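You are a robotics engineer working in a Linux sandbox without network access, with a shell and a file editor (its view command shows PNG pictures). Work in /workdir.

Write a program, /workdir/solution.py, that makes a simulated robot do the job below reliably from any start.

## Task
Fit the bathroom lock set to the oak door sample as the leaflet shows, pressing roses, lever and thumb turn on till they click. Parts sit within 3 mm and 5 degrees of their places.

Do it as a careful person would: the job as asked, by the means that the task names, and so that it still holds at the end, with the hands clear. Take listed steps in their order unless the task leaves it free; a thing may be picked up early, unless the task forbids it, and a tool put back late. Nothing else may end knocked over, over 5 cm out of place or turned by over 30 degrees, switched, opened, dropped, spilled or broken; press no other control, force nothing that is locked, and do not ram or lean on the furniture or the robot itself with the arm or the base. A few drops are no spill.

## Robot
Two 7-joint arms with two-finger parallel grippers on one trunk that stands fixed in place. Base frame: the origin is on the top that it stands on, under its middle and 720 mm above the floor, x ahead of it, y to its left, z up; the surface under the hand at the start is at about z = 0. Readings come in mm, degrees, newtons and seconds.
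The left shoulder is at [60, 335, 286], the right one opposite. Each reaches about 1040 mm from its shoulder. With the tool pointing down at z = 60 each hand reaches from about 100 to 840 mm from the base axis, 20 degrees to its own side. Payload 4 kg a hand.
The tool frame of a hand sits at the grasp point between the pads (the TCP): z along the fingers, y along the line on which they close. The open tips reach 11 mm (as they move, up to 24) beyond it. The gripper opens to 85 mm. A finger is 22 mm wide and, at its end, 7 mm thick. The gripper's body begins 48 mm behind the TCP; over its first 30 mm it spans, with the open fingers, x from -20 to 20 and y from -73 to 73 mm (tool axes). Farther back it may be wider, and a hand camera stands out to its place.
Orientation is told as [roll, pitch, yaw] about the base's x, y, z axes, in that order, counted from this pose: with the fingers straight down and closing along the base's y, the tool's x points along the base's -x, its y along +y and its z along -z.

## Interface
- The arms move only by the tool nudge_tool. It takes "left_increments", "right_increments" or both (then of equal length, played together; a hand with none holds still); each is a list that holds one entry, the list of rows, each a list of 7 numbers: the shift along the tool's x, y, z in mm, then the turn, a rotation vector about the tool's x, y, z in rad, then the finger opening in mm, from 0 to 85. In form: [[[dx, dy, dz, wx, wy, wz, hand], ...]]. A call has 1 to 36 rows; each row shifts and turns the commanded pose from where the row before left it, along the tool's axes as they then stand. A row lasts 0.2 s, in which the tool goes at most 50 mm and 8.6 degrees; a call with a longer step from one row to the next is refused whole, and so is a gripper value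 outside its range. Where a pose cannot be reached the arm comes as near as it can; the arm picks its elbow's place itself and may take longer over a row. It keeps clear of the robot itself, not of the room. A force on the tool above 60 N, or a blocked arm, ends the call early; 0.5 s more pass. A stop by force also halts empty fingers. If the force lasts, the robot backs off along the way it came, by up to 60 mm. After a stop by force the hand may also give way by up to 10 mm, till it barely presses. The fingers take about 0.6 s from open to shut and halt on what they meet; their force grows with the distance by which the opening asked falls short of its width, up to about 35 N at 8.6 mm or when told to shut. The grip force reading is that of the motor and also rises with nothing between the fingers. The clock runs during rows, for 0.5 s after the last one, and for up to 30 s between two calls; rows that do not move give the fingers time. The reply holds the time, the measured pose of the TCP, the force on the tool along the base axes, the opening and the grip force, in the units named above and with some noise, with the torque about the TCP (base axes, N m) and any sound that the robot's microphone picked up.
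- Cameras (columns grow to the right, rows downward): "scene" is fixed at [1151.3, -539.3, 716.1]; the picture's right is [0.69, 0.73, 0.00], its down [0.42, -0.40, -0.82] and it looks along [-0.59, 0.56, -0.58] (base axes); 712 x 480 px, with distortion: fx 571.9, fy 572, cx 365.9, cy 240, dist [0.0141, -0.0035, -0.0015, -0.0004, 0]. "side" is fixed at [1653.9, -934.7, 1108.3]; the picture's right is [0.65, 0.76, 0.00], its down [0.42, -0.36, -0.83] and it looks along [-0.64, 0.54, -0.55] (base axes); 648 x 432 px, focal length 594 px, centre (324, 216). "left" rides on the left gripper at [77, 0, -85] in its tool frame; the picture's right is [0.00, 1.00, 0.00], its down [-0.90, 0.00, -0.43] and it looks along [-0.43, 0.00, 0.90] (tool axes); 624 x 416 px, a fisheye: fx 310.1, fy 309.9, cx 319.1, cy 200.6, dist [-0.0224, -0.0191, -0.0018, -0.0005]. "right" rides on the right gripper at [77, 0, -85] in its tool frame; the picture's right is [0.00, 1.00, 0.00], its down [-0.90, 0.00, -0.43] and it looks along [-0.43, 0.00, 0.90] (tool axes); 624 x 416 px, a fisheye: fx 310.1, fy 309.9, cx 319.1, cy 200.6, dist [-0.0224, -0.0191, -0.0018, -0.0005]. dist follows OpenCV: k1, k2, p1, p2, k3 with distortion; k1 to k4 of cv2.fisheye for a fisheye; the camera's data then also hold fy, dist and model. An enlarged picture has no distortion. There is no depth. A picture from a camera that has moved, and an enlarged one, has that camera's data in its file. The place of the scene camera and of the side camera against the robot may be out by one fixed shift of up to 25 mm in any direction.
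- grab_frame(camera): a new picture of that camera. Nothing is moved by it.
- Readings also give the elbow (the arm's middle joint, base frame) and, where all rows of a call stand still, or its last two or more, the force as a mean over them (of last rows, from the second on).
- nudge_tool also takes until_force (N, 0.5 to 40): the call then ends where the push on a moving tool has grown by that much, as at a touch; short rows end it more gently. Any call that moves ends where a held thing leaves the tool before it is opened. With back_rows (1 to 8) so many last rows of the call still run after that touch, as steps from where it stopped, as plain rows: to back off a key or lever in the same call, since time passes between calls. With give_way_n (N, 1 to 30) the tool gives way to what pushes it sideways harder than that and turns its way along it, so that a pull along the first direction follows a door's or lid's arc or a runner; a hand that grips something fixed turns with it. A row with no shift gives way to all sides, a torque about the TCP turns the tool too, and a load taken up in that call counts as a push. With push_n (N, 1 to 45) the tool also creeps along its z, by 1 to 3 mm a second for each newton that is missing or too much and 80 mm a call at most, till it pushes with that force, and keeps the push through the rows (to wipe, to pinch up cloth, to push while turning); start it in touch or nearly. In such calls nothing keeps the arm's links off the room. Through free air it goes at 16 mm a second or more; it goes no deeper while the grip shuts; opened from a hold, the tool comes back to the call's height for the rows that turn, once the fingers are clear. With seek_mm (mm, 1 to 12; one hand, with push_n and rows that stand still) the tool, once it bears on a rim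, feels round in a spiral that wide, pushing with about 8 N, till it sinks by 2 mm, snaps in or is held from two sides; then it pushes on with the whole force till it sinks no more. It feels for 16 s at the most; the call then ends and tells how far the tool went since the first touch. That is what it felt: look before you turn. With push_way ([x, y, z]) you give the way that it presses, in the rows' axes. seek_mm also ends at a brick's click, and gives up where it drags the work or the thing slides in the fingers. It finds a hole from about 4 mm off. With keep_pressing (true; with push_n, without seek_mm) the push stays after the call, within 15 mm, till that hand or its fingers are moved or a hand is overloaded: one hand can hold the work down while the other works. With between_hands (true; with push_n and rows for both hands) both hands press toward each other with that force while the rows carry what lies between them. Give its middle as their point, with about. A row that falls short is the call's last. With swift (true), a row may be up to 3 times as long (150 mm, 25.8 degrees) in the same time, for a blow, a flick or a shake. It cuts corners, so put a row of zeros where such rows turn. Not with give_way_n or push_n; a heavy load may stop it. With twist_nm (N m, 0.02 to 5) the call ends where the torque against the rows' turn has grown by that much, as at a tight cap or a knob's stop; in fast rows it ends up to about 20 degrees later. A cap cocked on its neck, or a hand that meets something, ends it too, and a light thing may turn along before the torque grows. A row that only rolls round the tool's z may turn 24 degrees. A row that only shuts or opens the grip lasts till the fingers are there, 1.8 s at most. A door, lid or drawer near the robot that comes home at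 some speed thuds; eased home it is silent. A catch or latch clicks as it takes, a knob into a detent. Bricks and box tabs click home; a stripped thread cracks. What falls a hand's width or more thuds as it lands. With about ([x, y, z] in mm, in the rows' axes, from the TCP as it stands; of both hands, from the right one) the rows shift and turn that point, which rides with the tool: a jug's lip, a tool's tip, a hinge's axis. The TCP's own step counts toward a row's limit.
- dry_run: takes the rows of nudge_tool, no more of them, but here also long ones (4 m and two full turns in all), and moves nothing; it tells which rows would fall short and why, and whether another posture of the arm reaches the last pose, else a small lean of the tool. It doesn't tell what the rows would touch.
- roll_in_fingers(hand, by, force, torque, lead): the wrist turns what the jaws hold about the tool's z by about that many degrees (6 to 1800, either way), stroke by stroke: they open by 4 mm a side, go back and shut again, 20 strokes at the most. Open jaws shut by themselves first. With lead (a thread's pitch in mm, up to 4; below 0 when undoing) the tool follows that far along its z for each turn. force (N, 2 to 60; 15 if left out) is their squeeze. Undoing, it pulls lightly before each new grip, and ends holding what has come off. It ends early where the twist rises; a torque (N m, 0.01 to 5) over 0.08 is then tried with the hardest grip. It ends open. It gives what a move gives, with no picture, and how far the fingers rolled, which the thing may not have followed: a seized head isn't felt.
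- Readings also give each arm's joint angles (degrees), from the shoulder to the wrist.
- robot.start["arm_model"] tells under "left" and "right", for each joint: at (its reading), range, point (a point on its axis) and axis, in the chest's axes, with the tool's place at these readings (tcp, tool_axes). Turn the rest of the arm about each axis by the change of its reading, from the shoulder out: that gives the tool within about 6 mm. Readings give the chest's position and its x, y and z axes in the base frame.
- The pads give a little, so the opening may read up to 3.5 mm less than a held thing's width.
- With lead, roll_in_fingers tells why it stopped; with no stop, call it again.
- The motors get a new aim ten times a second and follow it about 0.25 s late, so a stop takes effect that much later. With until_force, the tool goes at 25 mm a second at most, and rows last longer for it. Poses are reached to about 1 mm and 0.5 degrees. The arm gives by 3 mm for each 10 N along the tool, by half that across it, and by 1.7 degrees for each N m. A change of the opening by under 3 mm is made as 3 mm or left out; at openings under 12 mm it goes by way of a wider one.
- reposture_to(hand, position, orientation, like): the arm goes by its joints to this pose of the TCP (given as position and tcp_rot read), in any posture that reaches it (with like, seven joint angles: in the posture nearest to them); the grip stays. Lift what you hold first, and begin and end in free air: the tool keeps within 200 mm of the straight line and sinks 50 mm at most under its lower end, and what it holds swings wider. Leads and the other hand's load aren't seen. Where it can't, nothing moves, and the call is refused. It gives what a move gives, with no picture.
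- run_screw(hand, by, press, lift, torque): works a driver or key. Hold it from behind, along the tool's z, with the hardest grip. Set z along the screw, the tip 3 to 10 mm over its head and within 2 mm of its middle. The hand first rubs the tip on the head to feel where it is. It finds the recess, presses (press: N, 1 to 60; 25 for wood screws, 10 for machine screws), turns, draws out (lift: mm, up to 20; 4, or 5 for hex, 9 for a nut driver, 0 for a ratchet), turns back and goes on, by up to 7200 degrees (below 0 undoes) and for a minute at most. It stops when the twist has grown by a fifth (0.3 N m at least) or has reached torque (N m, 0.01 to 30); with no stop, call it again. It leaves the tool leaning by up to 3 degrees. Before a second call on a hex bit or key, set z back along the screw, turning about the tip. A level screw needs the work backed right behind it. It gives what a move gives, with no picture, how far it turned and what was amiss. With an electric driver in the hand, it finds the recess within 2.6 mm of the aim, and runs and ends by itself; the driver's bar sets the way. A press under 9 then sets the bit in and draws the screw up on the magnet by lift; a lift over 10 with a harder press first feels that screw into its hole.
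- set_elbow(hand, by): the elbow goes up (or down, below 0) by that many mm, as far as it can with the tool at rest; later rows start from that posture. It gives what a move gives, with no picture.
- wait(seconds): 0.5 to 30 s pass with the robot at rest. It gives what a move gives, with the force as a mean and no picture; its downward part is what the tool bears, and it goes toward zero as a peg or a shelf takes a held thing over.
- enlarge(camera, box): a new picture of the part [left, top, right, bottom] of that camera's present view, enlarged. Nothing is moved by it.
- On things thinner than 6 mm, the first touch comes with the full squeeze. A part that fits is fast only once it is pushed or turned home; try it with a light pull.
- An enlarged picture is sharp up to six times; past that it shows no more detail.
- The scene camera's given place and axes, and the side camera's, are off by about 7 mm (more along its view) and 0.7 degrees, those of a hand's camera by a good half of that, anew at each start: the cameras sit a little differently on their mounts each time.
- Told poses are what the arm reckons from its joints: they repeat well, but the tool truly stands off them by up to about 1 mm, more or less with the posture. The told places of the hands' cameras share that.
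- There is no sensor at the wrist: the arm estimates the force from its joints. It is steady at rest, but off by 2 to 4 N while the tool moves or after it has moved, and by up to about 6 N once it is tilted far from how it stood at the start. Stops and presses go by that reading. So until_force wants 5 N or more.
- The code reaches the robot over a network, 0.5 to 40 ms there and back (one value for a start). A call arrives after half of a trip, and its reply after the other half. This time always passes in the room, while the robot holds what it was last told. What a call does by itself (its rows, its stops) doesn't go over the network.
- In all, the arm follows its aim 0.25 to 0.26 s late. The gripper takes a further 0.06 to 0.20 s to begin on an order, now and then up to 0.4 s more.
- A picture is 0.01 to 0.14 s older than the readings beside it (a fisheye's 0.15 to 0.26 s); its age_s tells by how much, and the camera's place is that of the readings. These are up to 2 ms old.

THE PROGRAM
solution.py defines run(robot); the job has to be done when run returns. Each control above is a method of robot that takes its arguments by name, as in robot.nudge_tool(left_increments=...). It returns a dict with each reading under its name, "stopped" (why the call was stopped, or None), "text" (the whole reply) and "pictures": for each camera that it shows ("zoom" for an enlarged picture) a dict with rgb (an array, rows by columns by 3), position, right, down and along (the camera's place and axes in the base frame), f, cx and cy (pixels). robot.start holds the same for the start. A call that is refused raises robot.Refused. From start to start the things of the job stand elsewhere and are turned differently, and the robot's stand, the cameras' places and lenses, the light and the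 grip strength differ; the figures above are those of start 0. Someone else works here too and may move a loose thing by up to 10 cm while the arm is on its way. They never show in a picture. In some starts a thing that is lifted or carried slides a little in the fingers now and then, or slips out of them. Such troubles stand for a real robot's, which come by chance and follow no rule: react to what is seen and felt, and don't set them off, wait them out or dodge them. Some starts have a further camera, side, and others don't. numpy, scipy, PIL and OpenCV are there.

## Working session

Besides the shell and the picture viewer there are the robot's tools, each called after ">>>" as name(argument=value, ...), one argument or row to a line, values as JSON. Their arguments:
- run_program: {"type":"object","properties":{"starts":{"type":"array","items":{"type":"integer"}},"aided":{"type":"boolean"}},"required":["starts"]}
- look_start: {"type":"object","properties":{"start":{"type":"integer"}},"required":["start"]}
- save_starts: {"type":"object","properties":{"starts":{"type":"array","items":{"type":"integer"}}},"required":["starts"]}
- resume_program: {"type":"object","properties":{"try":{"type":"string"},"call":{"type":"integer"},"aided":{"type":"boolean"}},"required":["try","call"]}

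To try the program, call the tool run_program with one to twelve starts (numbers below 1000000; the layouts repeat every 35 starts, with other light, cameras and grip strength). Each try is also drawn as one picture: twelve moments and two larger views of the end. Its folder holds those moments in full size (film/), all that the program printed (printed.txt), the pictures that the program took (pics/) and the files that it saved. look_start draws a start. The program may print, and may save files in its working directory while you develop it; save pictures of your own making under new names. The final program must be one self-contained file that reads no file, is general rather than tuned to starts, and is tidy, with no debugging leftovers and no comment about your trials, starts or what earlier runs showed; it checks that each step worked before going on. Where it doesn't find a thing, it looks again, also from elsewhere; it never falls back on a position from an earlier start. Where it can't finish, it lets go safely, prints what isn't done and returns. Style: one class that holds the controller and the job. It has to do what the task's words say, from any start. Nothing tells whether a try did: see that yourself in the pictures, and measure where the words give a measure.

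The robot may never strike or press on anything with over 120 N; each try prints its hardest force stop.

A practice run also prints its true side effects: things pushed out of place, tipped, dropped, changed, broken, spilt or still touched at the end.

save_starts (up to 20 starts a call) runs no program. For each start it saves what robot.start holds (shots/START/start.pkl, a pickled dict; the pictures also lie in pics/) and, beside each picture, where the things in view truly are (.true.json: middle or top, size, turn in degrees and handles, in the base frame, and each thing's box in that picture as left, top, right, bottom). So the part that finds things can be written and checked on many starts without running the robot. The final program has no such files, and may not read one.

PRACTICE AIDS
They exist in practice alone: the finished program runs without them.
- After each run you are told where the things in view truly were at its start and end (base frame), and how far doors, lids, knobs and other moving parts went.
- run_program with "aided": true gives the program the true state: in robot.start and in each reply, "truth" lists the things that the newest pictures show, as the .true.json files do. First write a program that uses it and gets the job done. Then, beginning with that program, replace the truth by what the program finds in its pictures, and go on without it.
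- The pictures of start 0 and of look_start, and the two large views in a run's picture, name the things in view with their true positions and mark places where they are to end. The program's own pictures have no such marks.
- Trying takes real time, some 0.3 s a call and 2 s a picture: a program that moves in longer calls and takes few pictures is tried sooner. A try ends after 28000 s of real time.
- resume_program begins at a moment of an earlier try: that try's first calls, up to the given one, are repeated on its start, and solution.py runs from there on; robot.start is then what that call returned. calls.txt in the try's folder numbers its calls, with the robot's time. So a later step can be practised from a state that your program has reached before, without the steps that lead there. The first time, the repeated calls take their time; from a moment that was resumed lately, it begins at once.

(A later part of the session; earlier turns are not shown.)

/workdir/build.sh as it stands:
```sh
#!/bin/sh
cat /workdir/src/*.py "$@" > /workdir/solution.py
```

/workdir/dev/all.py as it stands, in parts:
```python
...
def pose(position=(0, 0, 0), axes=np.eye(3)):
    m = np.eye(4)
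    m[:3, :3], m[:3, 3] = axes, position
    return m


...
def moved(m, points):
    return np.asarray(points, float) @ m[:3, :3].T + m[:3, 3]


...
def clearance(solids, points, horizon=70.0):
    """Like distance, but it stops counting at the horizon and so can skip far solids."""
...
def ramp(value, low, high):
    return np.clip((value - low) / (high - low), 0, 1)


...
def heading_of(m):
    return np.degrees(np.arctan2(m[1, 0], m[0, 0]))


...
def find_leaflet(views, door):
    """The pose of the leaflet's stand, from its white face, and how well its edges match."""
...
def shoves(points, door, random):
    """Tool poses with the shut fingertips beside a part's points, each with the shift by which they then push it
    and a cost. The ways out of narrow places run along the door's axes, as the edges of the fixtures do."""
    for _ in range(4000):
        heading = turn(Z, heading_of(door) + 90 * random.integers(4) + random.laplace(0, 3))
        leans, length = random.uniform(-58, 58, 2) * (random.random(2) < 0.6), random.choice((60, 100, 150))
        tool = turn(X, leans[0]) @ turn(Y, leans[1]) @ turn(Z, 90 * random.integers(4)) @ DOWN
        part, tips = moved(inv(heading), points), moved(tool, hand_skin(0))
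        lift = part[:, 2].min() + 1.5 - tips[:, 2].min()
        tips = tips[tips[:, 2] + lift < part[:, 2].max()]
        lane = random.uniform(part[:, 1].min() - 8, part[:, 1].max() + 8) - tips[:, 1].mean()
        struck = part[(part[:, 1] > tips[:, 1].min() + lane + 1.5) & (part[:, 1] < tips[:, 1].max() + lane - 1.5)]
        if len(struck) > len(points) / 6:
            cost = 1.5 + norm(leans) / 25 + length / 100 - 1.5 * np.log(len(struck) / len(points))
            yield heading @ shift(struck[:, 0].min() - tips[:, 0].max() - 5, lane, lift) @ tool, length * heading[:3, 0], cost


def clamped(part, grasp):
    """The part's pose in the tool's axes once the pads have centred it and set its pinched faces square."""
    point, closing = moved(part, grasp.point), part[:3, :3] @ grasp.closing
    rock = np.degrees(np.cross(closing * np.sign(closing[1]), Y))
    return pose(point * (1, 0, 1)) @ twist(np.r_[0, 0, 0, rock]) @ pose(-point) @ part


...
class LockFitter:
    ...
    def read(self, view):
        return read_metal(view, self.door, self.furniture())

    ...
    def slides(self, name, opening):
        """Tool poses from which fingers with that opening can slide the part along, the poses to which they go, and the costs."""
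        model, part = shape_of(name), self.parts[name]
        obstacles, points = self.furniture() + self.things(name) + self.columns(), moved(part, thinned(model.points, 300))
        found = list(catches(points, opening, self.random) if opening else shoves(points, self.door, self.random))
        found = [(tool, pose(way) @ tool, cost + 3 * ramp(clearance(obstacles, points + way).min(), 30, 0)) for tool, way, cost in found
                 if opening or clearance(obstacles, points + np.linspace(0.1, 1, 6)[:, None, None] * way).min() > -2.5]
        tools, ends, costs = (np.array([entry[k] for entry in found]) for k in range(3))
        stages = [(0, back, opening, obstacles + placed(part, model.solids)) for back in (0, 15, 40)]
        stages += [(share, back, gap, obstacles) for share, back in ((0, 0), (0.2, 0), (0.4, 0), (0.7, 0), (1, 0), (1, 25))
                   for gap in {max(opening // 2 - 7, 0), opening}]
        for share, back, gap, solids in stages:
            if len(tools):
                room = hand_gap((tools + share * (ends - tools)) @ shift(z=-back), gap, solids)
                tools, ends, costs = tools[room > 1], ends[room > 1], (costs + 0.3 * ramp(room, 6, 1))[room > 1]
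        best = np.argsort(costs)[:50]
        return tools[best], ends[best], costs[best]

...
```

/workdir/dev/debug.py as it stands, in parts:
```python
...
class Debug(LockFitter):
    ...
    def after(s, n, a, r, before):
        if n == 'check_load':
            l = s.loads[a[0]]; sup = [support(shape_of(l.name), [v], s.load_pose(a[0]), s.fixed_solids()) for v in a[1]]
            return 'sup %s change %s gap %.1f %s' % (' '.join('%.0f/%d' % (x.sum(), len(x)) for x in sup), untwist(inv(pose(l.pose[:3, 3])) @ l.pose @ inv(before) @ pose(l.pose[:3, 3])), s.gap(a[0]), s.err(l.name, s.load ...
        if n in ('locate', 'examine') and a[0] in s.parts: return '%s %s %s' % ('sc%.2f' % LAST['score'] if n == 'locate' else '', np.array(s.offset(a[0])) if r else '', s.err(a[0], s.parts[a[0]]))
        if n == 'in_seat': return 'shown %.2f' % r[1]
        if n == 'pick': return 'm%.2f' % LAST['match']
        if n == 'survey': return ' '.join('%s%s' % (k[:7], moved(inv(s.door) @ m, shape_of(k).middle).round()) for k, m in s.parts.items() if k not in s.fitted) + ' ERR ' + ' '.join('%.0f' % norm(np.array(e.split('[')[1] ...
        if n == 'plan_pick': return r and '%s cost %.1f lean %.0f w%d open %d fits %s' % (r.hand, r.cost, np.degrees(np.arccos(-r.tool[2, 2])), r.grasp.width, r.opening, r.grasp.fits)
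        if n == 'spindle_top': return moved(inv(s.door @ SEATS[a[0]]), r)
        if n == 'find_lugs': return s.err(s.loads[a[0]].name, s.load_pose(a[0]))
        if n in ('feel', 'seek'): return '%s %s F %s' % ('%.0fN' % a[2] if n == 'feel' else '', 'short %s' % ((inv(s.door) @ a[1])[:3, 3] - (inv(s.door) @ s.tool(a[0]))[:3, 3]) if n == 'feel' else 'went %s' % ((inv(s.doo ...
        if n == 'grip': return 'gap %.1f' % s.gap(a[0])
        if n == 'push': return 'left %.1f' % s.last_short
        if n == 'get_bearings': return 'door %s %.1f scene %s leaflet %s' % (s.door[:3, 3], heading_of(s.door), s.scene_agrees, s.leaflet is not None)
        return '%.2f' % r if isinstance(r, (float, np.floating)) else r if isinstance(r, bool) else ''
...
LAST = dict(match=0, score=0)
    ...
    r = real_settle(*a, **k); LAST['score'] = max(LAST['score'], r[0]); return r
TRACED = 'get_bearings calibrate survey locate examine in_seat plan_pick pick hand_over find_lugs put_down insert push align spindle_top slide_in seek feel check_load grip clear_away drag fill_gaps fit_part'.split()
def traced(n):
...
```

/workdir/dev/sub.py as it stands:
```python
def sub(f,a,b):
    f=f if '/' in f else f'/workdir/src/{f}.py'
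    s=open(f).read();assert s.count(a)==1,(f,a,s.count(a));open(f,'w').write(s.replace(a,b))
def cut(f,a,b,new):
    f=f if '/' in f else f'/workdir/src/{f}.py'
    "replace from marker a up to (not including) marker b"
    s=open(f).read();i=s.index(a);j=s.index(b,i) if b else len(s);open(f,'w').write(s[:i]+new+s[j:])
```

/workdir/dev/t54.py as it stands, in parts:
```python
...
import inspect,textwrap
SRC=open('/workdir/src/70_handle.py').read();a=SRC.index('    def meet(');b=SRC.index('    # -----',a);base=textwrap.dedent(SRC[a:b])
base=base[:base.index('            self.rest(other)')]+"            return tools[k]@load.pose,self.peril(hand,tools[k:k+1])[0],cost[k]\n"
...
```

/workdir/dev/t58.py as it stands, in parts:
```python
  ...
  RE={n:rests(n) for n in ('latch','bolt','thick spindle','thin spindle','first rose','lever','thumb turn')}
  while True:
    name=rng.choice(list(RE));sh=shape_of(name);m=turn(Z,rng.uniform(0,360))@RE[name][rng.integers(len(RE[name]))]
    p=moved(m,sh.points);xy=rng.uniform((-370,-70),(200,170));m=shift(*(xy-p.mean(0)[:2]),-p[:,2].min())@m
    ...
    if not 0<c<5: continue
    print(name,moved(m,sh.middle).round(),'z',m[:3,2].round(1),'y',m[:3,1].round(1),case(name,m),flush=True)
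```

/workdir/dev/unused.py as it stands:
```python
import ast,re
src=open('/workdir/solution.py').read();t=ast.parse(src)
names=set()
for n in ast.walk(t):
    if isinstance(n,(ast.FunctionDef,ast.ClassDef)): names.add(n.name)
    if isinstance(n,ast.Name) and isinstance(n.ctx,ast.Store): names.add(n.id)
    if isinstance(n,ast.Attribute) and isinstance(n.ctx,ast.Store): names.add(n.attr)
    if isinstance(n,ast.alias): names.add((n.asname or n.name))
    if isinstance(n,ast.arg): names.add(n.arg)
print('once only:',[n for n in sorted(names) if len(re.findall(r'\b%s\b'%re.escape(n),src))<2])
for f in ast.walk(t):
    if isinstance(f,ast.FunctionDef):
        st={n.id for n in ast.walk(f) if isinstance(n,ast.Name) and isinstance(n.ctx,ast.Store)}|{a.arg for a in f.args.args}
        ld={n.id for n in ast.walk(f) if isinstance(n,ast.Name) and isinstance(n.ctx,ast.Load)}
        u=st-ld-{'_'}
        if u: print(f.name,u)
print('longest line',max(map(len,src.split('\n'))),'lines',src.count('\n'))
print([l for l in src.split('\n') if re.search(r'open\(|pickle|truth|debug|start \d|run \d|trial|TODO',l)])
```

```bash
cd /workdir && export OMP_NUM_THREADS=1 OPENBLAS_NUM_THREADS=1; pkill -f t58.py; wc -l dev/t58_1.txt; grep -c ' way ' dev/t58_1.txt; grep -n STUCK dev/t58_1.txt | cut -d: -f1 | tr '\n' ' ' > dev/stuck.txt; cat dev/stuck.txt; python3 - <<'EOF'
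exec(open('/workdir/dev/sub.py').read())
cut('70_handle',"        found = [(tool, pose(way) @ tool, cost + 3 * ramp(","        tools, ends, costs = (np.array([entry[k]",'''        found = [(tool, pose(way) @ tool, cost + cramped(points + way, obstacles)) for tool, way, cost in found
                 if opening or clearance(obstacles, points + np.linspace(0.1, 1, 6)[:, None, None] * way).min() > -2.5]
''')
sub('45_grasps','''def clamped(part, grasp):''','''def cramped(points, obstacles):
    """A cost for a part's points lying near obstacles, and for there being no room for a hand above them."""
    above = clearance(obstacles, points.mean(0) + np.array([70 * Z, 140 * Z])).min()
    return 3 * ramp(clearance(obstacles, points).min(), 30, 0) + 4 * ramp(above, 65, 5)


def clamped(part, grasp):''')
sub('45_grasps','random.choice((60, 100, 150))','random.choice((60, 100, 150, 200))')
t=open('/workdir/dev/t58.py').read()
t=t.replace("  while True:\n","  only=set(map(int,open('dev/stuck.txt').read().split())) if sys.argv[2:] else None;k=0\n  while not only or k<max(only):\n").replace("    print(name,moved(m","    k+=1\n    if only and k not in only: continue\n    print(name,moved(m")
open('/workdir/dev/t58.py','w').write(t)
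EOF
timeout 560 python3 dev/t58.py 1 stuck | cut -c1-230
```

```text
388 dev/t58_1.txt
49
13 25 88 89 97 139 163 268 282 328 thin spindle [ 36. 139.   3.] z [-1.   0.2  0. ] y [ 0.  0. -1.] l o0 way [100.  -1.   0.] z[-0.  -0.1 -1. ] c9.8 (2+5s) | STUCK
thin spindle [ 21. 138.   3.] z [1. 0. 0.] y [-0.  1.  0.] STUCK
thin spindle [-18.   1.   3.] z [-1.  -0.1  0. ] y [ 0.1 -1.   0. ] STUCK
thumb turn [134. 149.  11.] z [-0.4  0.8 -0.5] y [-0.9 -0.4  0. ] STUCK
thin spindle [142. 148.   3.] z [-0.9 -0.3  0. ] y [ 0.3 -0.9  0. ] STUCK
thin spindle [-83. 136.   3.] z [-1. -0.  0.] y [0. 0. 1.] STUCK
thick spindle [-64.  -0.   4.] z [ 1.  -0.1  0. ] y [0.1 1.  0. ] STUCK
thin spindle [130. 120.   3.] z [-0. -1.  0.] y [ 0.  0. -1.] STUCK
thick spindle [126. 146.   4.] z [-0.2  1.   0. ] y [-1.  -0.2  0. ] STUCK
thin spindle [136.  98.   3.] z [ 0.1 -1.   0. ] y [0. 0. 1.] l o0 way [-1. 60. -0.] z[ 0. -0. -1.] c9.6 (2+4s) | STUCK
```

```bash
cd /workdir && export OMP_NUM_THREADS=1 OPENBLAS_NUM_THREADS=1 && python3 - <<'EOF'
t=open('/workdir/dev/debug.py').read()
t=t.replace("TRACED = 'get_bearings calibrate","TRACED = 'find_stand get_bearings calibrate")
t=t.replace("        if n == 'in_seat':","        if n == 'find_stand': return 'm%.2f %s %.1f scene %s' % (LAST['leaflet'], r[:2, 3], heading_of(r), s.scene_agrees)\n        if n == 'in_seat':")
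t=t.replace("TRACED = ","real_find_leaflet = find_leaflet\ndef find_leaflet(*a):\n    r = real_find_leaflet(*a); LAST['leaflet'] = r[1]; return r\nTRACED = ",1)
open('/workdir/dev/debug.py','w').write(t)
EOF
./build.sh && python3 dev/unused.py && python3 dev/sim.py 0 | cut -c1-100 && ./build.sh dev/debug.py && python3 -c "import solution"
```

```text
once only: ['__init__']
longest line 142 lines 2423
[]
The lock set is fitted.
0 T=588 cpu=43 | latch: l c1.1/0.0 lean3 0s <0.6> w0.9 push[16,0s] | bolt: l c0.5/0.0 lean4 0s <1.3>
```

>>> run_program(
  starts=[95,96,97,98,99,100,101,102,103,104,110,93],
)

```text
start 95: the program ran to its end; ended at 1321 s after 637 calls; force stops 0; side effects: none; picture: runs/050_start95/film.png
truly, at the start (base frame, mm): tubular latch middle [232.0, 262.0, 11.0], turned -37.0 degrees; thick spindle middle [155.0, 115.0, 46.0], turned 0.0 degrees; tubular bolt middle [226.0, 158.0, 13.0], turned 60.0 degrees; thin spindle middle [155.0, 50.0, 42.0], turned 0.0 degrees; door rose middle [651.0, -136.0, 9.0], turned 81.0 degrees; door rose middle [896.0, 44.0, 9.0], turned -8.0 degrees; lever handle middle [738.0, 162.0, 20.0], turned 90.0 degrees; thumb turn middle [764.0, 54.0, 24.0], turned -15.0 degrees; step ladder middle [480.0, 650.0, 175.0], turned 90.0 degrees
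truly, at the end (base frame, mm): tubular latch middle [435.0, 81.0, 44.0], turned 0.0 degrees; thick spindle middle [435.0, 107.0, 52.0], turned -90.0 degrees; tubular bolt middle [520.0, 86.0, 44.0], turned 0.0 degrees; thin spindle middle [520.0, 107.0, 48.0], turned 0.0 degrees; door rose middle [435.0, 107.0, 66.0], turned 179.0 degrees; door rose middle [520.0, 107.0, 66.0], turned 0.0 degrees; lever handle middle [435.0, 159.0, 95.0], turned 0.0 degrees; thumb turn middle [520.0, 107.0, 87.0], turned 180.0 degrees; step ladder middle [480.0, 650.0, 175.0], turned 90.0 degrees
bolt: the bolt has slipped out of the fingers
thin spindle: the thin spindle has slipped out of the fingers
second rose: the second rose has slipped out of the fingers
The lock set is fitted.

start 96: the program ran to its end; ended at 1031 s after 501 calls; force stops 0; side effects: none; picture: runs/050_start96/film.png
truly, at the start (base frame, mm): tubular latch middle [105.0, 213.0, 11.0], turned -111.0 degrees; thick spindle middle [155.0, 115.0, 46.0], turned 0.0 degrees; tubular bolt middle [451.0, 214.0, 10.0], turned -71.0 degrees; thin spindle middle [155.0, 50.0, 42.0], turned 0.0 degrees; door rose middle [430.0, -60.0, 9.0], turned 26.0 degrees; door rose middle [575.0, 214.0, 9.0], turned 63.0 degrees; lever handle middle [590.0, -6.0, 24.0], turned -97.0 degrees; thumb turn middle [754.0, -29.0, 10.0], turned -87.0 degrees; step ladder middle [480.0, 650.0, 175.0], turned 90.0 degrees
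truly, at the end (base frame, mm): tubular latch middle [435.0, 81.0, 44.0], turned 0.0 degrees; thick spindle middle [435.0, 107.0, 52.0], turned -90.0 degrees; tubular bolt middle [520.0, 86.0, 44.0], turned 0.0 degrees; thin spindle middle [520.0, 107.0, 48.0], turned 90.0 degrees; door rose middle [435.0, 107.0, 66.0], turned 0.0 degrees; door rose middle [520.0, 107.0, 66.0], turned 0.0 degrees; lever handle middle [435.0, 159.0, 95.0], turned 0.0 degrees; thumb turn middle [520.0, 107.0, 87.0], turned 0.0 degrees; step ladder middle [480.0, 650.0, 175.0], turned 90.0 degrees
The lock set is fitted.

start 97: the program ran to its end; ended at 914 s after 454 calls; force stops 0; side effects: none; picture: runs/050_start97/film.png
truly, at the start (base frame, mm): tubular latch middle [434.0, -167.0, 11.0], turned -139.0 degrees; thick spindle middle [155.0, 115.0, 46.0], turned 0.0 degrees; tubular bolt middle [421.0, -20.0, 10.0], turned 113.0 degrees; thin spindle middle [155.0, 50.0, 42.0], turned 0.0 degrees; door rose middle [532.0, 209.0, 9.0], turned -18.0 degrees; door rose middle [510.0, -7.0, 9.0], turned 176.0 degrees; lever handle middle [744.0, 117.0, 24.0], turned 105.0 degrees; thumb turn middle [725.0, -46.0, 10.0], turned 13.0 degrees
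truly, at the end (base frame, mm): tubular latch middle [435.0, 81.0, 44.0], turned 0.0 degrees; thick spindle middle [435.0, 107.0, 52.0], turned -90.0 degrees; tubular bolt middle [520.0, 86.0, 44.0], turned 0.0 degrees; thin spindle middle [520.0, 107.0, 48.0], turned 90.0 degrees; door rose middle [435.0, 107.0, 66.0], turned 0.0 degrees; door rose middle [520.0, 107.0, 66.0], turned -180.0 degrees; lever handle middle [435.0, 159.0, 95.0], turned 0.0 degrees; thumb turn middle [520.0, 107.0, 87.0], turned 180.0 degrees; step ladder middle [480.0, 650.0, 175.0], turned 90.0 degrees
The lock set is fitted.

start 98: the program ran to its end; ended at 1226 s after 607 calls; force stops 0; side effects: none; picture: runs/050_start98/film.png
truly, at the start (base frame, mm): tubular latch middle [317.0, -67.0, 11.0], turned -154.0 degrees; thick spindle middle [155.0, 115.0, 46.0], turned 0.0 degrees; tubular bolt middle [204.0, -55.0, 10.0], turned 39.0 degrees; thin spindle middle [155.0, 50.0, 42.0], turned 0.0 degrees; door rose middle [450.0, 3.0, 9.0], turned -74.0 degrees; door rose middle [745.0, -122.0, 9.0], turned 68.0 degrees; lever handle middle [479.0, 4.0, 10.0], turned 163.0 degrees; thumb turn middle [836.0, 167.0, 13.0], turned 89.0 degrees
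truly, at the end (base frame, mm): tubular latch middle [435.0, 81.0, 44.0], turned 0.0 degrees; thick spindle middle [435.0, 107.0, 52.0], turned -90.0 degrees; tubular bolt middle [520.0, 86.0, 44.0], turned 0.0 degrees; thin spindle middle [520.0, 107.0, 48.0], turned 90.0 degrees; door rose middle [520.0, 107.0, 66.0], turned 0.0 degrees; door rose middle [435.0, 107.0, 66.0], turned -180.0 degrees; lever handle middle [435.0, 159.0, 95.0], turned 0.0 degrees; thumb turn middle [520.0, 107.0, 87.0], turned -177.0 degrees; step ladder middle [480.0, 650.0, 175.0], turned 90.0 degrees
bolt: the fingers did not get it
bolt: the fingers did not get it
bolt: the lever has slipped out of the fingers
lever: it does not show in the fingers
lever: it does not show in the fingers
lever: it does not show in the fingers
lever: it is no longer where it was
The lock set is fitted.

start 99: the program ran to its end; ended at 942 s after 475 calls; force stops 0; side effects: none; picture: runs/050_start99/film.png
truly, at the start (base frame, mm): tubular latch middle [244.0, 123.0, 17.0], turned 55.0 degrees; thick spindle middle [155.0, 115.0, 46.0], turned 0.0 degrees; tubular bolt middle [432.0, 10.0, 10.0], turned 14.0 degrees; thin spindle middle [155.0, 50.0, 42.0], turned 0.0 degrees; door rose middle [922.0, 58.0, 9.0], turned 116.0 degrees; door rose middle [530.0, -36.0, 9.0], turned -3.0 degrees; lever handle middle [745.0, 111.0, 24.0], turned -26.0 degrees; thumb turn middle [685.0, 87.0, 24.0], turned 48.0 degrees; step ladder middle [480.0, 650.0, 175.0], turned 90.0 degrees
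truly, at the end (base frame, mm): tubular latch middle [435.0, 81.0, 44.0], turned 0.0 degrees; thick spindle middle [435.0, 107.0, 52.0], turned 0.0 degrees; tubular bolt middle [520.0, 86.0, 44.0], turned 0.0 degrees; thin spindle middle [520.0, 107.0, 48.0], turned 90.0 degrees; door rose middle [520.0, 107.0, 66.0], turned -1.0 degrees; door rose middle [435.0, 107.0, 66.0], turned 0.0 degrees; lever handle middle [435.0, 159.0, 95.0], turned 0.0 degrees; thumb turn middle [520.0, 107.0, 87.0], turned -180.0 degrees; step ladder middle [480.0, 650.0, 175.0], turned 90.0 degrees
The lock set is fitted.

start 100: the program ran to its end; ended at 1057 s after 523 calls; force stops 0; side effects: none; picture: runs/050_start100/film.png
truly, at the start (base frame, mm): tubular latch middle [287.0, 131.0, 17.0], turned 70.0 degrees; thick spindle middle [155.0, 115.0, 46.0], turned 0.0 degrees; tubular bolt middle [373.0, -27.0, 10.0], turned 46.0 degrees; thin spindle middle [155.0, 50.0, 42.0], turned 0.0 degrees; door rose middle [553.0, -30.0, 9.0], turned -114.0 degrees; door rose middle [560.0, -110.0, 9.0], turned -11.0 degrees; lever handle middle [794.0, 124.0, 24.0], turned 117.0 degrees; thumb turn middle [681.0, 111.0, 24.0], turned -46.0 degrees; step ladder middle [480.0, 650.0, 175.0], turned 90.0 degrees
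truly, at the end (base frame, mm): tubular latch middle [435.0, 81.0, 44.0], turned 0.0 degrees; thick spindle middle [435.0, 107.0, 52.0], turned 0.0 degrees; tubular bolt middle [520.0, 86.0, 44.0], turned 0.0 degrees; thin spindle middle [520.0, 107.0, 48.0], turned 90.0 degrees; door rose middle [435.0, 107.0, 66.0], turned 180.0 degrees; door rose middle [520.0, 107.0, 66.0], turned 0.0 degrees; lever handle middle [435.0, 159.0, 95.0], turned 0.0 degrees; thumb turn middle [520.0, 107.0, 87.0], turned -180.0 degrees; step ladder middle [480.0, 650.0, 175.0], turned 90.0 degrees
first rose: it has shifted in the fingers
second rose: the right hand was stopped: stopped in row 2 (right hand): the held thing left the tool; the commanded pose is now the measured one
The lock set is fitted.

start 101: the program ran to its end; ended at 1246 s after 617 calls; force stops 0; side effects: none; picture: runs/050_start101/film.png
truly, at the start (base frame, mm): tubular latch middle [508.0, -89.0, 11.0], turned -133.0 degrees; thick spindle middle [155.0, 115.0, 46.0], turned 0.0 degrees; tubular bolt middle [286.0, 125.0, 18.0], turned 126.0 degrees; thin spindle middle [155.0, 50.0, 42.0], turned 0.0 degrees; door rose middle [657.0, -127.0, 9.0], turned 58.0 degrees; door rose middle [810.0, -22.0, 11.0], turned 86.0 degrees; lever handle middle [846.0, 103.0, 24.0], turned 58.0 degrees; thumb turn middle [733.0, 77.0, 24.0], turned -122.0 degrees; lock set leaflet middle [801.0, 311.0, 133.0], turned 0.0 degrees
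truly, at the end (base frame, mm): tubular latch middle [435.0, 81.0, 44.0], turned 0.0 degrees; thick spindle middle [435.0, 107.0, 52.0], turned 0.0 degrees; tubular bolt middle [520.0, 86.0, 44.0], turned 0.0 degrees; thin spindle middle [520.0, 107.0, 48.0], turned 90.0 degrees; door rose middle [435.0, 107.0, 66.0], turned 0.0 degrees; door rose middle [520.0, 107.0, 66.0], turned 180.0 degrees; lever handle middle [435.0, 159.0, 95.0], turned 0.0 degrees; thumb turn middle [520.0, 107.0, 87.0], turned 0.0 degrees; step ladder middle [480.0, 650.0, 175.0], turned 90.0 degrees
bolt: the bolt has slipped out of the fingers
bolt: it is no longer where it was
thin spindle: the thin spindle has slipped out of the fingers
thin spindle: the thin spindle has slipped out of the fingers
thumb turn: the thumb turn has slipped out of the fingers
The lock set is fitted.

start 102: the program ran to its end; ended at 1322 s after 651 calls; force stops 0; side effects: none; picture: runs/050_start102/film.png
truly, at the start (base frame, mm): tubular latch middle [280.0, 273.0, 11.0], turned -177.0 degrees; thick spindle middle [105.0, 115.0, 46.0], turned 0.0 degrees; tubular bolt middle [330.0, -139.0, 10.0], turned -99.0 degrees; thin spindle middle [105.0, 50.0, 42.0], turned 0.0 degrees; door rose middle [490.0, -65.0, 9.0], turned -56.0 degrees; door rose middle [529.0, 217.0, 9.0], turned 65.0 degrees; lever handle middle [788.0, 50.0, 18.0], turned -78.0 degrees; thumb turn middle [713.0, -29.0, 10.0], turned 3.0 degrees
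truly, at the end (base frame, mm): tubular latch middle [385.0, 81.0, 44.0], turned 0.0 degrees; thick spindle middle [385.0, 107.0, 52.0], turned -89.0 degrees; tubular bolt middle [470.0, 86.0, 44.0], turned 0.0 degrees; thin spindle middle [470.0, 107.0, 48.0], turned -90.0 degrees; door rose middle [385.0, 107.0, 66.0], turned 0.0 degrees; door rose middle [470.0, 107.0, 66.0], turned 180.0 degrees; lever handle middle [384.0, 159.0, 95.0], turned 1.0 degrees; thumb turn middle [470.0, 107.0, 87.0], turned -180.0 degrees; step ladder middle [430.0, 650.0, 175.0], turned 90.0 degrees
latch: the latch has slipped out of the fingers
latch: the latch has slipped out of the fingers
first rose: it has shifted in the fingers
first rose: it has shifted in the fingers
first rose: the first rose has slipped out of the fingers
The lock set is fitted.

start 103: the program ran to its end; ended at 932 s after 466 calls; force stops 0; side effects: none; picture: runs/050_start103/film.png
truly, at the start (base frame, mm): tubular latch middle [114.0, -53.0, 11.0], turned -138.0 degrees; thick spindle middle [155.0, 115.0, 46.0], turned 0.0 degrees; tubular bolt middle [427.0, -72.0, 10.0], turned 149.0 degrees; thin spindle middle [155.0, 50.0, 42.0], turned 0.0 degrees; door rose middle [585.0, -114.0, 9.0], turned -37.0 degrees; door rose middle [522.0, 9.0, 9.0], turned -78.0 degrees; lever handle middle [852.0, 85.0, 24.0], turned 169.0 degrees; thumb turn middle [691.0, 142.0, 24.0], turned 8.0 degrees
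truly, at the end (base frame, mm): tubular latch middle [435.0, 81.0, 44.0], turned 0.0 degrees; thick spindle middle [435.0, 107.0, 52.0], turned 0.0 degrees; tubular bolt middle [520.0, 86.0, 44.0], turned 0.0 degrees; thin spindle middle [520.0, 107.0, 48.0], turned 90.0 degrees; door rose middle [520.0, 107.0, 66.0], turned 0.0 degrees; door rose middle [435.0, 107.0, 66.0], turned -1.0 degrees; lever handle middle [435.0, 159.0, 95.0], turned 0.0 degrees; thumb turn middle [520.0, 107.0, 87.0], turned -180.0 degrees; step ladder middle [480.0, 650.0, 175.0], turned 90.0 degrees
The lock set is fitted.

start 104: the program ran to its end; ended at 1114 s after 555 calls; force stops 0; side effects: none; picture: runs/050_start104/film.png
truly, at the start (base frame, mm): tubular latch middle [208.0, 196.0, 11.0], turned 132.0 degrees; thick spindle middle [155.0, 115.0, 46.0], turned 0.0 degrees; tubular bolt middle [283.0, -105.0, 10.0], turned 150.0 degrees; thin spindle middle [155.0, 50.0, 42.0], turned 0.0 degrees; door rose middle [547.0, -11.0, 9.0], turned -139.0 degrees; door rose middle [454.0, -12.0, 9.0], turned 32.0 degrees; lever handle middle [936.0, 158.0, 13.0], turned 26.0 degrees; thumb turn middle [725.0, 0.0, 19.0], turned -87.0 degrees; step ladder middle [480.0, 650.0, 175.0], turned 90.0 degrees
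truly, at the end (base frame, mm): tubular latch middle [435.0, 81.0, 44.0], turned 0.0 degrees; thick spindle middle [435.0, 107.0, 52.0], turned 0.0 degrees; tubular bolt middle [520.0, 86.0, 44.0], turned 0.0 degrees; thin spindle middle [520.0, 107.0, 48.0], turned 90.0 degrees; door rose middle [435.0, 107.0, 66.0], turned 0.0 degrees; door rose middle [520.0, 107.0, 66.0], turned 0.0 degrees; lever handle middle [435.0, 159.0, 95.0], turned 0.0 degrees; thumb turn middle [520.0, 107.0, 87.0], turned 0.0 degrees
The lock set is fitted.

start 110: the program ran to its end; ended at 1411 s after 656 calls; force stops 0; side effects: none; picture: runs/050_start110/film.png
truly, at the start (base frame, mm): tubular latch middle [404.0, 269.0, 11.0], turned 110.0 degrees; thick spindle middle [315.0, 445.0, 46.0], turned -90.0 degrees; tubular bolt middle [372.0, 391.0, 13.0], turned -107.0 degrees; thin spindle middle [250.0, 445.0, 42.0], turned -90.0 degrees; door rose middle [267.0, -272.0, 9.0], turned 56.0 degrees; door rose middle [102.0, 72.0, 9.0], turned 45.0 degrees; lever handle middle [233.0, 155.0, 12.0], turned 5.0 degrees; thumb turn middle [405.0, 2.0, 10.0], turned 35.0 degrees; lock set leaflet middle [503.0, -256.0, 133.0], turned -88.0 degrees
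truly, at the end (base frame, mm): tubular latch middle [281.0, 165.0, 44.0], turned -90.0 degrees; thick spindle middle [307.0, 165.0, 52.0], turned -90.0 degrees; tubular bolt middle [286.0, 80.0, 44.0], turned -90.0 degrees; thin spindle middle [307.0, 80.0, 48.0], turned -90.0 degrees; door rose middle [307.0, 165.0, 66.0], turned -90.0 degrees; door rose middle [307.0, 80.0, 66.0], turned -90.0 degrees; lever handle middle [359.0, 166.0, 95.0], turned -89.0 degrees; thumb turn middle [307.0, 80.0, 87.0], turned -90.0 degrees; lock set leaflet middle [503.0, -256.0, 133.0], turned -88.0 degrees
latch: it stops 36 mm short
second rose: it has shifted in the fingers
lever: it is no longer where it was
lever: the lever has slipped out of the fingers
lever: it is no longer where it was
lever: it does not show in the fingers
lever: it does not show in the fingers
lever: it does not show in the fingers
The lock set is fitted.

start 93: the program ran to its end; ended at 1253 s after 613 calls; force stops 0; side effects: none; picture: runs/050_start93/film.png
truly, at the start (base frame, mm): tubular latch middle [405.0, 277.0, 11.0], turned 29.0 degrees; thick spindle middle [155.0, 115.0, 46.0], turned 0.0 degrees; tubular bolt middle [261.0, 209.0, 10.0], turned -126.0 degrees; thin spindle middle [155.0, 50.0, 42.0], turned 0.0 degrees; door rose middle [492.0, -106.0, 9.0], turned -136.0 degrees; door rose middle [884.0, -18.0, 9.0], turned 115.0 degrees; lever handle middle [785.0, 216.0, 23.0], turned 90.0 degrees; thumb turn middle [497.0, 22.0, 10.0], turned -88.0 degrees; step ladder middle [480.0, 650.0, 175.0], turned 90.0 degrees
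truly, at the end (base frame, mm): tubular latch middle [435.0, 81.0, 44.0], turned 0.0 degrees; thick spindle middle [435.0, 107.0, 52.0], turned 0.0 degrees; tubular bolt middle [520.0, 86.0, 44.0], turned 0.0 degrees; thin spindle middle [520.0, 107.0, 48.0], turned -90.0 degrees; door rose middle [435.0, 107.0, 66.0], turned -180.0 degrees; door rose middle [520.0, 107.0, 66.0], turned -180.0 degrees; lever handle middle [435.0, 159.0, 95.0], turned 0.0 degrees; thumb turn middle [520.0, 107.0, 87.0], turned -180.0 degrees; step ladder middle [480.0, 650.0, 175.0], turned 90.0 degrees
bolt: the bolt has slipped out of the fingers
thin spindle: the thin spindle has slipped out of the fingers
second rose: the right hand was stopped: stopped in row 2 (right hand): the held thing left the tool; the commanded pose is now the measured one
The lock set is fitted.
```

```bash
cd /workdir && ./build.sh && cp -r src src_050; grep -h "find_stand" runs/050_start*/log.txt | cut -c1-100; echo; grep -B9 -A6 "right hand was stopped" runs/050_start100/log.txt | cut -c1-170; echo; grep -B6 -A3 "right hand was stopped" runs/050_start93/log.txt | cut -c1-170
```

```text
  83 c38  find_stand  v10-10 m0.50 [829.8 308.7] 1.8 scene True
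  86 c38  find_stand  v10-10 m0.45 [801.4 311.3] 0.3 scene True
  76 c38  find_stand  v10-10 m0.49 [810.  300.4] 0.7 scene True
  81 c38  find_stand  v10-10 m0.45 [849.5 298. ] -0.2 scene True
  82 c38  find_stand  v10-10 m0.43 [847.7 328.1] 0.5 scene True
  80 c40  find_stand  v10-10 m0.45 [ 502.1 -255.2] -87.6 scene True
  84 c38  find_stand  v10-10 m0.47 [848.5 311.4] 0.0 scene True
  94 c48  find_stand  v11-11 m0.52 [830.3 307.8] -0.6 scene True
  84 c38  find_stand  v10-10 m0.44 [843.9 303. ] -1.0 scene True
  77 c37  find_stand  v10-10 m0.48 [843.3 310.8] -0.0 scene True
  79 c36  find_stand  v10-10 m0.51 [837.6 301.3] 1.4 scene True
  83 c39  find_stand  v10-10 m0.45 [839.6 309.4] -1.9 scene True

 769 c386   feel right  14N short [ -0.5  -0.4 -14.4] F [0.2 1.5 2.5]
 772 c387   feel right  26N short [ -0.5  -0.1 -18.4] F [-0.7  1.3  2.3]
 776 c388   feel right  36N short [ -0.6  -0.1 -23.4] F [-0.6  0.1  2.6]
 778 c390  insert right v67-70 
 793 c396   feel right  7N short [-0.1  0.1 -8. ] F [-1.   0.9  2.6]
 796 c397   feel right  20N short [ -0.8   0.4 -17.3] F [-1.5  1.4  1.5]
 799 c398   feel right  30N short [ -0.9   0.5 -22.5] F [-0.4  0.7  3.1]
 804 c399      > nudge_tool snap | None
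 805 c400     > nudge_tool  | stopped in row 2 (right hand): the held thing left the tool
 805 c400  !! push second rose the right hand was stopped: stopped in row 2 (right hand): the held thing left the tool; the commanded pose is now the measured one
 818 c407   in_seat second rose  shown 0.53
 818 c407  examine second rose v71-72  [0.1 0.  0.1] 
 827 c411   feel left  7N short [-0.   0.2 -6.2] F [0.5 0.3 2.4]
 829 c413  push second rose  left -0.8
 829 c413 fit_part second rose v62-72 
 840 c419  locate lever v73-74 sc0.72  

 981 c479  insert right v90-93 
 994 c484   feel right  7N short [-0.7 -0.  -7.8] F [-0.7 -0.2  2. ]
 997 c485   feel right  20N short [ -0.5   0.2 -16.7] F [-1.2 -0.5  2.3]
1001 c486   feel right  30N short [ -0.7   0.1 -22. ] F [-0.9 -0.1  2.1]
1005 c487      > nudge_tool snap | None
1006 c488     > nudge_tool  | stopped in row 2 (right hand): the held thing left the tool
1006 c488  !! push second rose the right hand was stopped: stopped in row 2 (right hand): the held thing left the tool; the commanded pose is now the measured one
1021 c495   in_seat second rose  shown 0.62
1021 c495  examine second rose v94-95  [0.1 0.1 0. ] 
1032 c499   feel left  7N short [-0.  -0.7 -6.5] F [-0.6  0.3  1.9]
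```

```bash
cd /workdir && grep -v 'slide_in\|REFUSED' runs/050_start98/log.txt | awk '/fit_part latch/{p=1} /fit_part bolt/{p=0} /fit_part second/{p=1} /fit_part lever/{p=0} p' | grep -v feel | cut -c1-165
```

```text
 220 c98 fit_part latch v18-24 
 232 c105   locate lever v25-26 sc0.55  
 232 c105   plan_pick lever  left cost 1.0 lean 12 w19 open 37 fits False
 249 c113    !! grip left lever the fingers did not get it
 250 c114   !! pick lever the fingers did not get it
 250 c114  !! clear_away lever the fingers did not get it
 263 c121   locate lever v28-29 sc0.59  
 263 c121   plan_pick lever  right cost 1.7 lean 13 w19 open 37 fits False
 282 c130    !! grip right lever the fingers did not get it
 284 c131   !! pick lever the fingers did not get it
 284 c131  !! clear_away lever the fingers did not get it
 296 c138   locate lever v31-32 sc0.60  
 296 c138   plan_pick lever  left cost 3.3 lean 26 w19 open 37 fits False
 312 c146    grip left lever  gap 17.6
 313 c147      > LOST nudge_tool None the lever has slipped out of the fingers
 313 c147   !! pick lever the lever has slipped out of the fingers
 313 c147  !! clear_away lever the lever has slipped out of the fingers
 325 c154  locate bolt v34-35 sc0.95  
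 325 c154  plan_pick bolt  right cost 0.9 lean 4 w20 open 38 fits True
 337 c161   grip right bolt  gap 19.9
 339 c162  pick bolt v36-36 m0.59
 350 c169    check_load right  sup 200/374 171/390 change [-0.  -0.2 -0.8  0.   0.3 -0. ] gap 19.9 
 358 c174    check_load right  sup 66/371 174/390 change [-0.  -0.4  0.4  0.  -0.  -0. ] gap 19.9 
 365 c175   align right bolt v37-40 
 370 c178  insert right v37-40 
 389 c188  push bolt  left -0.2
 800 c401 fit_part second rose v64-72 
 807 c407  locate lever v73-74 sc0.57  
 807 c407  plan_pick lever  left cost 0.7 lean 4 w19 open 37 fits False
 820 c414   grip left lever  gap 18.8
 822 c415  pick lever v75-75 m0.46
 836 c423   !! check_load left it does not show in the fingers
 836 c423  !! hand_over left it does not show in the fingers
 856 c431   !! check_load left it does not show in the fingers
 856 c431  !! hand_over left it does not show in the fingers
 876 c439   !! check_load left it does not show in the fingers
 876 c439  !! hand_over left it does not show in the fingers
 902 c448  put_down left  
 914 c455  !! locate lever it is no longer where it was
 960 c478  survey  v84-90 lever[ -10. -203.   24.] thumb t[357. 117.  13.] ERR ? ?
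 983 c484  locate lever v91-92 sc0.73  
 983 c484  plan_pick lever  right cost 0.8 lean 2 w19 open 37 fits False
 998 c492   grip right lever  gap 18.8
1000 c493  pick lever v93-93 m0.46
1018 c502   check_load right  sup 78/238 36/244 change [-0.4 -0.2 -0.   1.   0.  -0. ] gap 18.8 
1031 c506   grip left lever  gap 18.8
1034 c508  hand_over right v94-95 
1060 c519    check_load left  sup 118/248 143/280 change [-1.1 -0.2  0.3  0.  -0.4 -0. ] gap 18.8 
1068 c524    check_load left  sup 108/232 148/282 change [ 0.  -0.2  0.  -0.  -0.  -0.1] gap 18.8 
1075 c525   align left lever v96-99 
1075 c525   spindle_top thick spindle  [-0.3 -0.5 79.9]
1087 c532      > nudge_tool snap |  13 (left hand): the force on the tool changed by as much as was asked
1089 c534  insert left v96-99 
```

```bash
cd /workdir; ls; wc -l src/*.py solution.py
```

```text
__pycache__
build.sh
dev
mont.py
pics
runs
shots
solution.py
src
src_030
src_037
src_043
src_046
src_046pre
src_050
start0
v
   246 src/10_geom.py
   174 src/20_models.py
   110 src/25_kin.py
   141 src/30_vision.py
    94 src/35_find.py
   298 src/40_parts.py
   169 src/45_grasps.py
   283 src/50_robot.py
   102 src/60_look.py
   168 src/65_parts.py
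   334 src/70_handle.py
   304 src/80_job.py
  2423 solution.py
  4846 total
```

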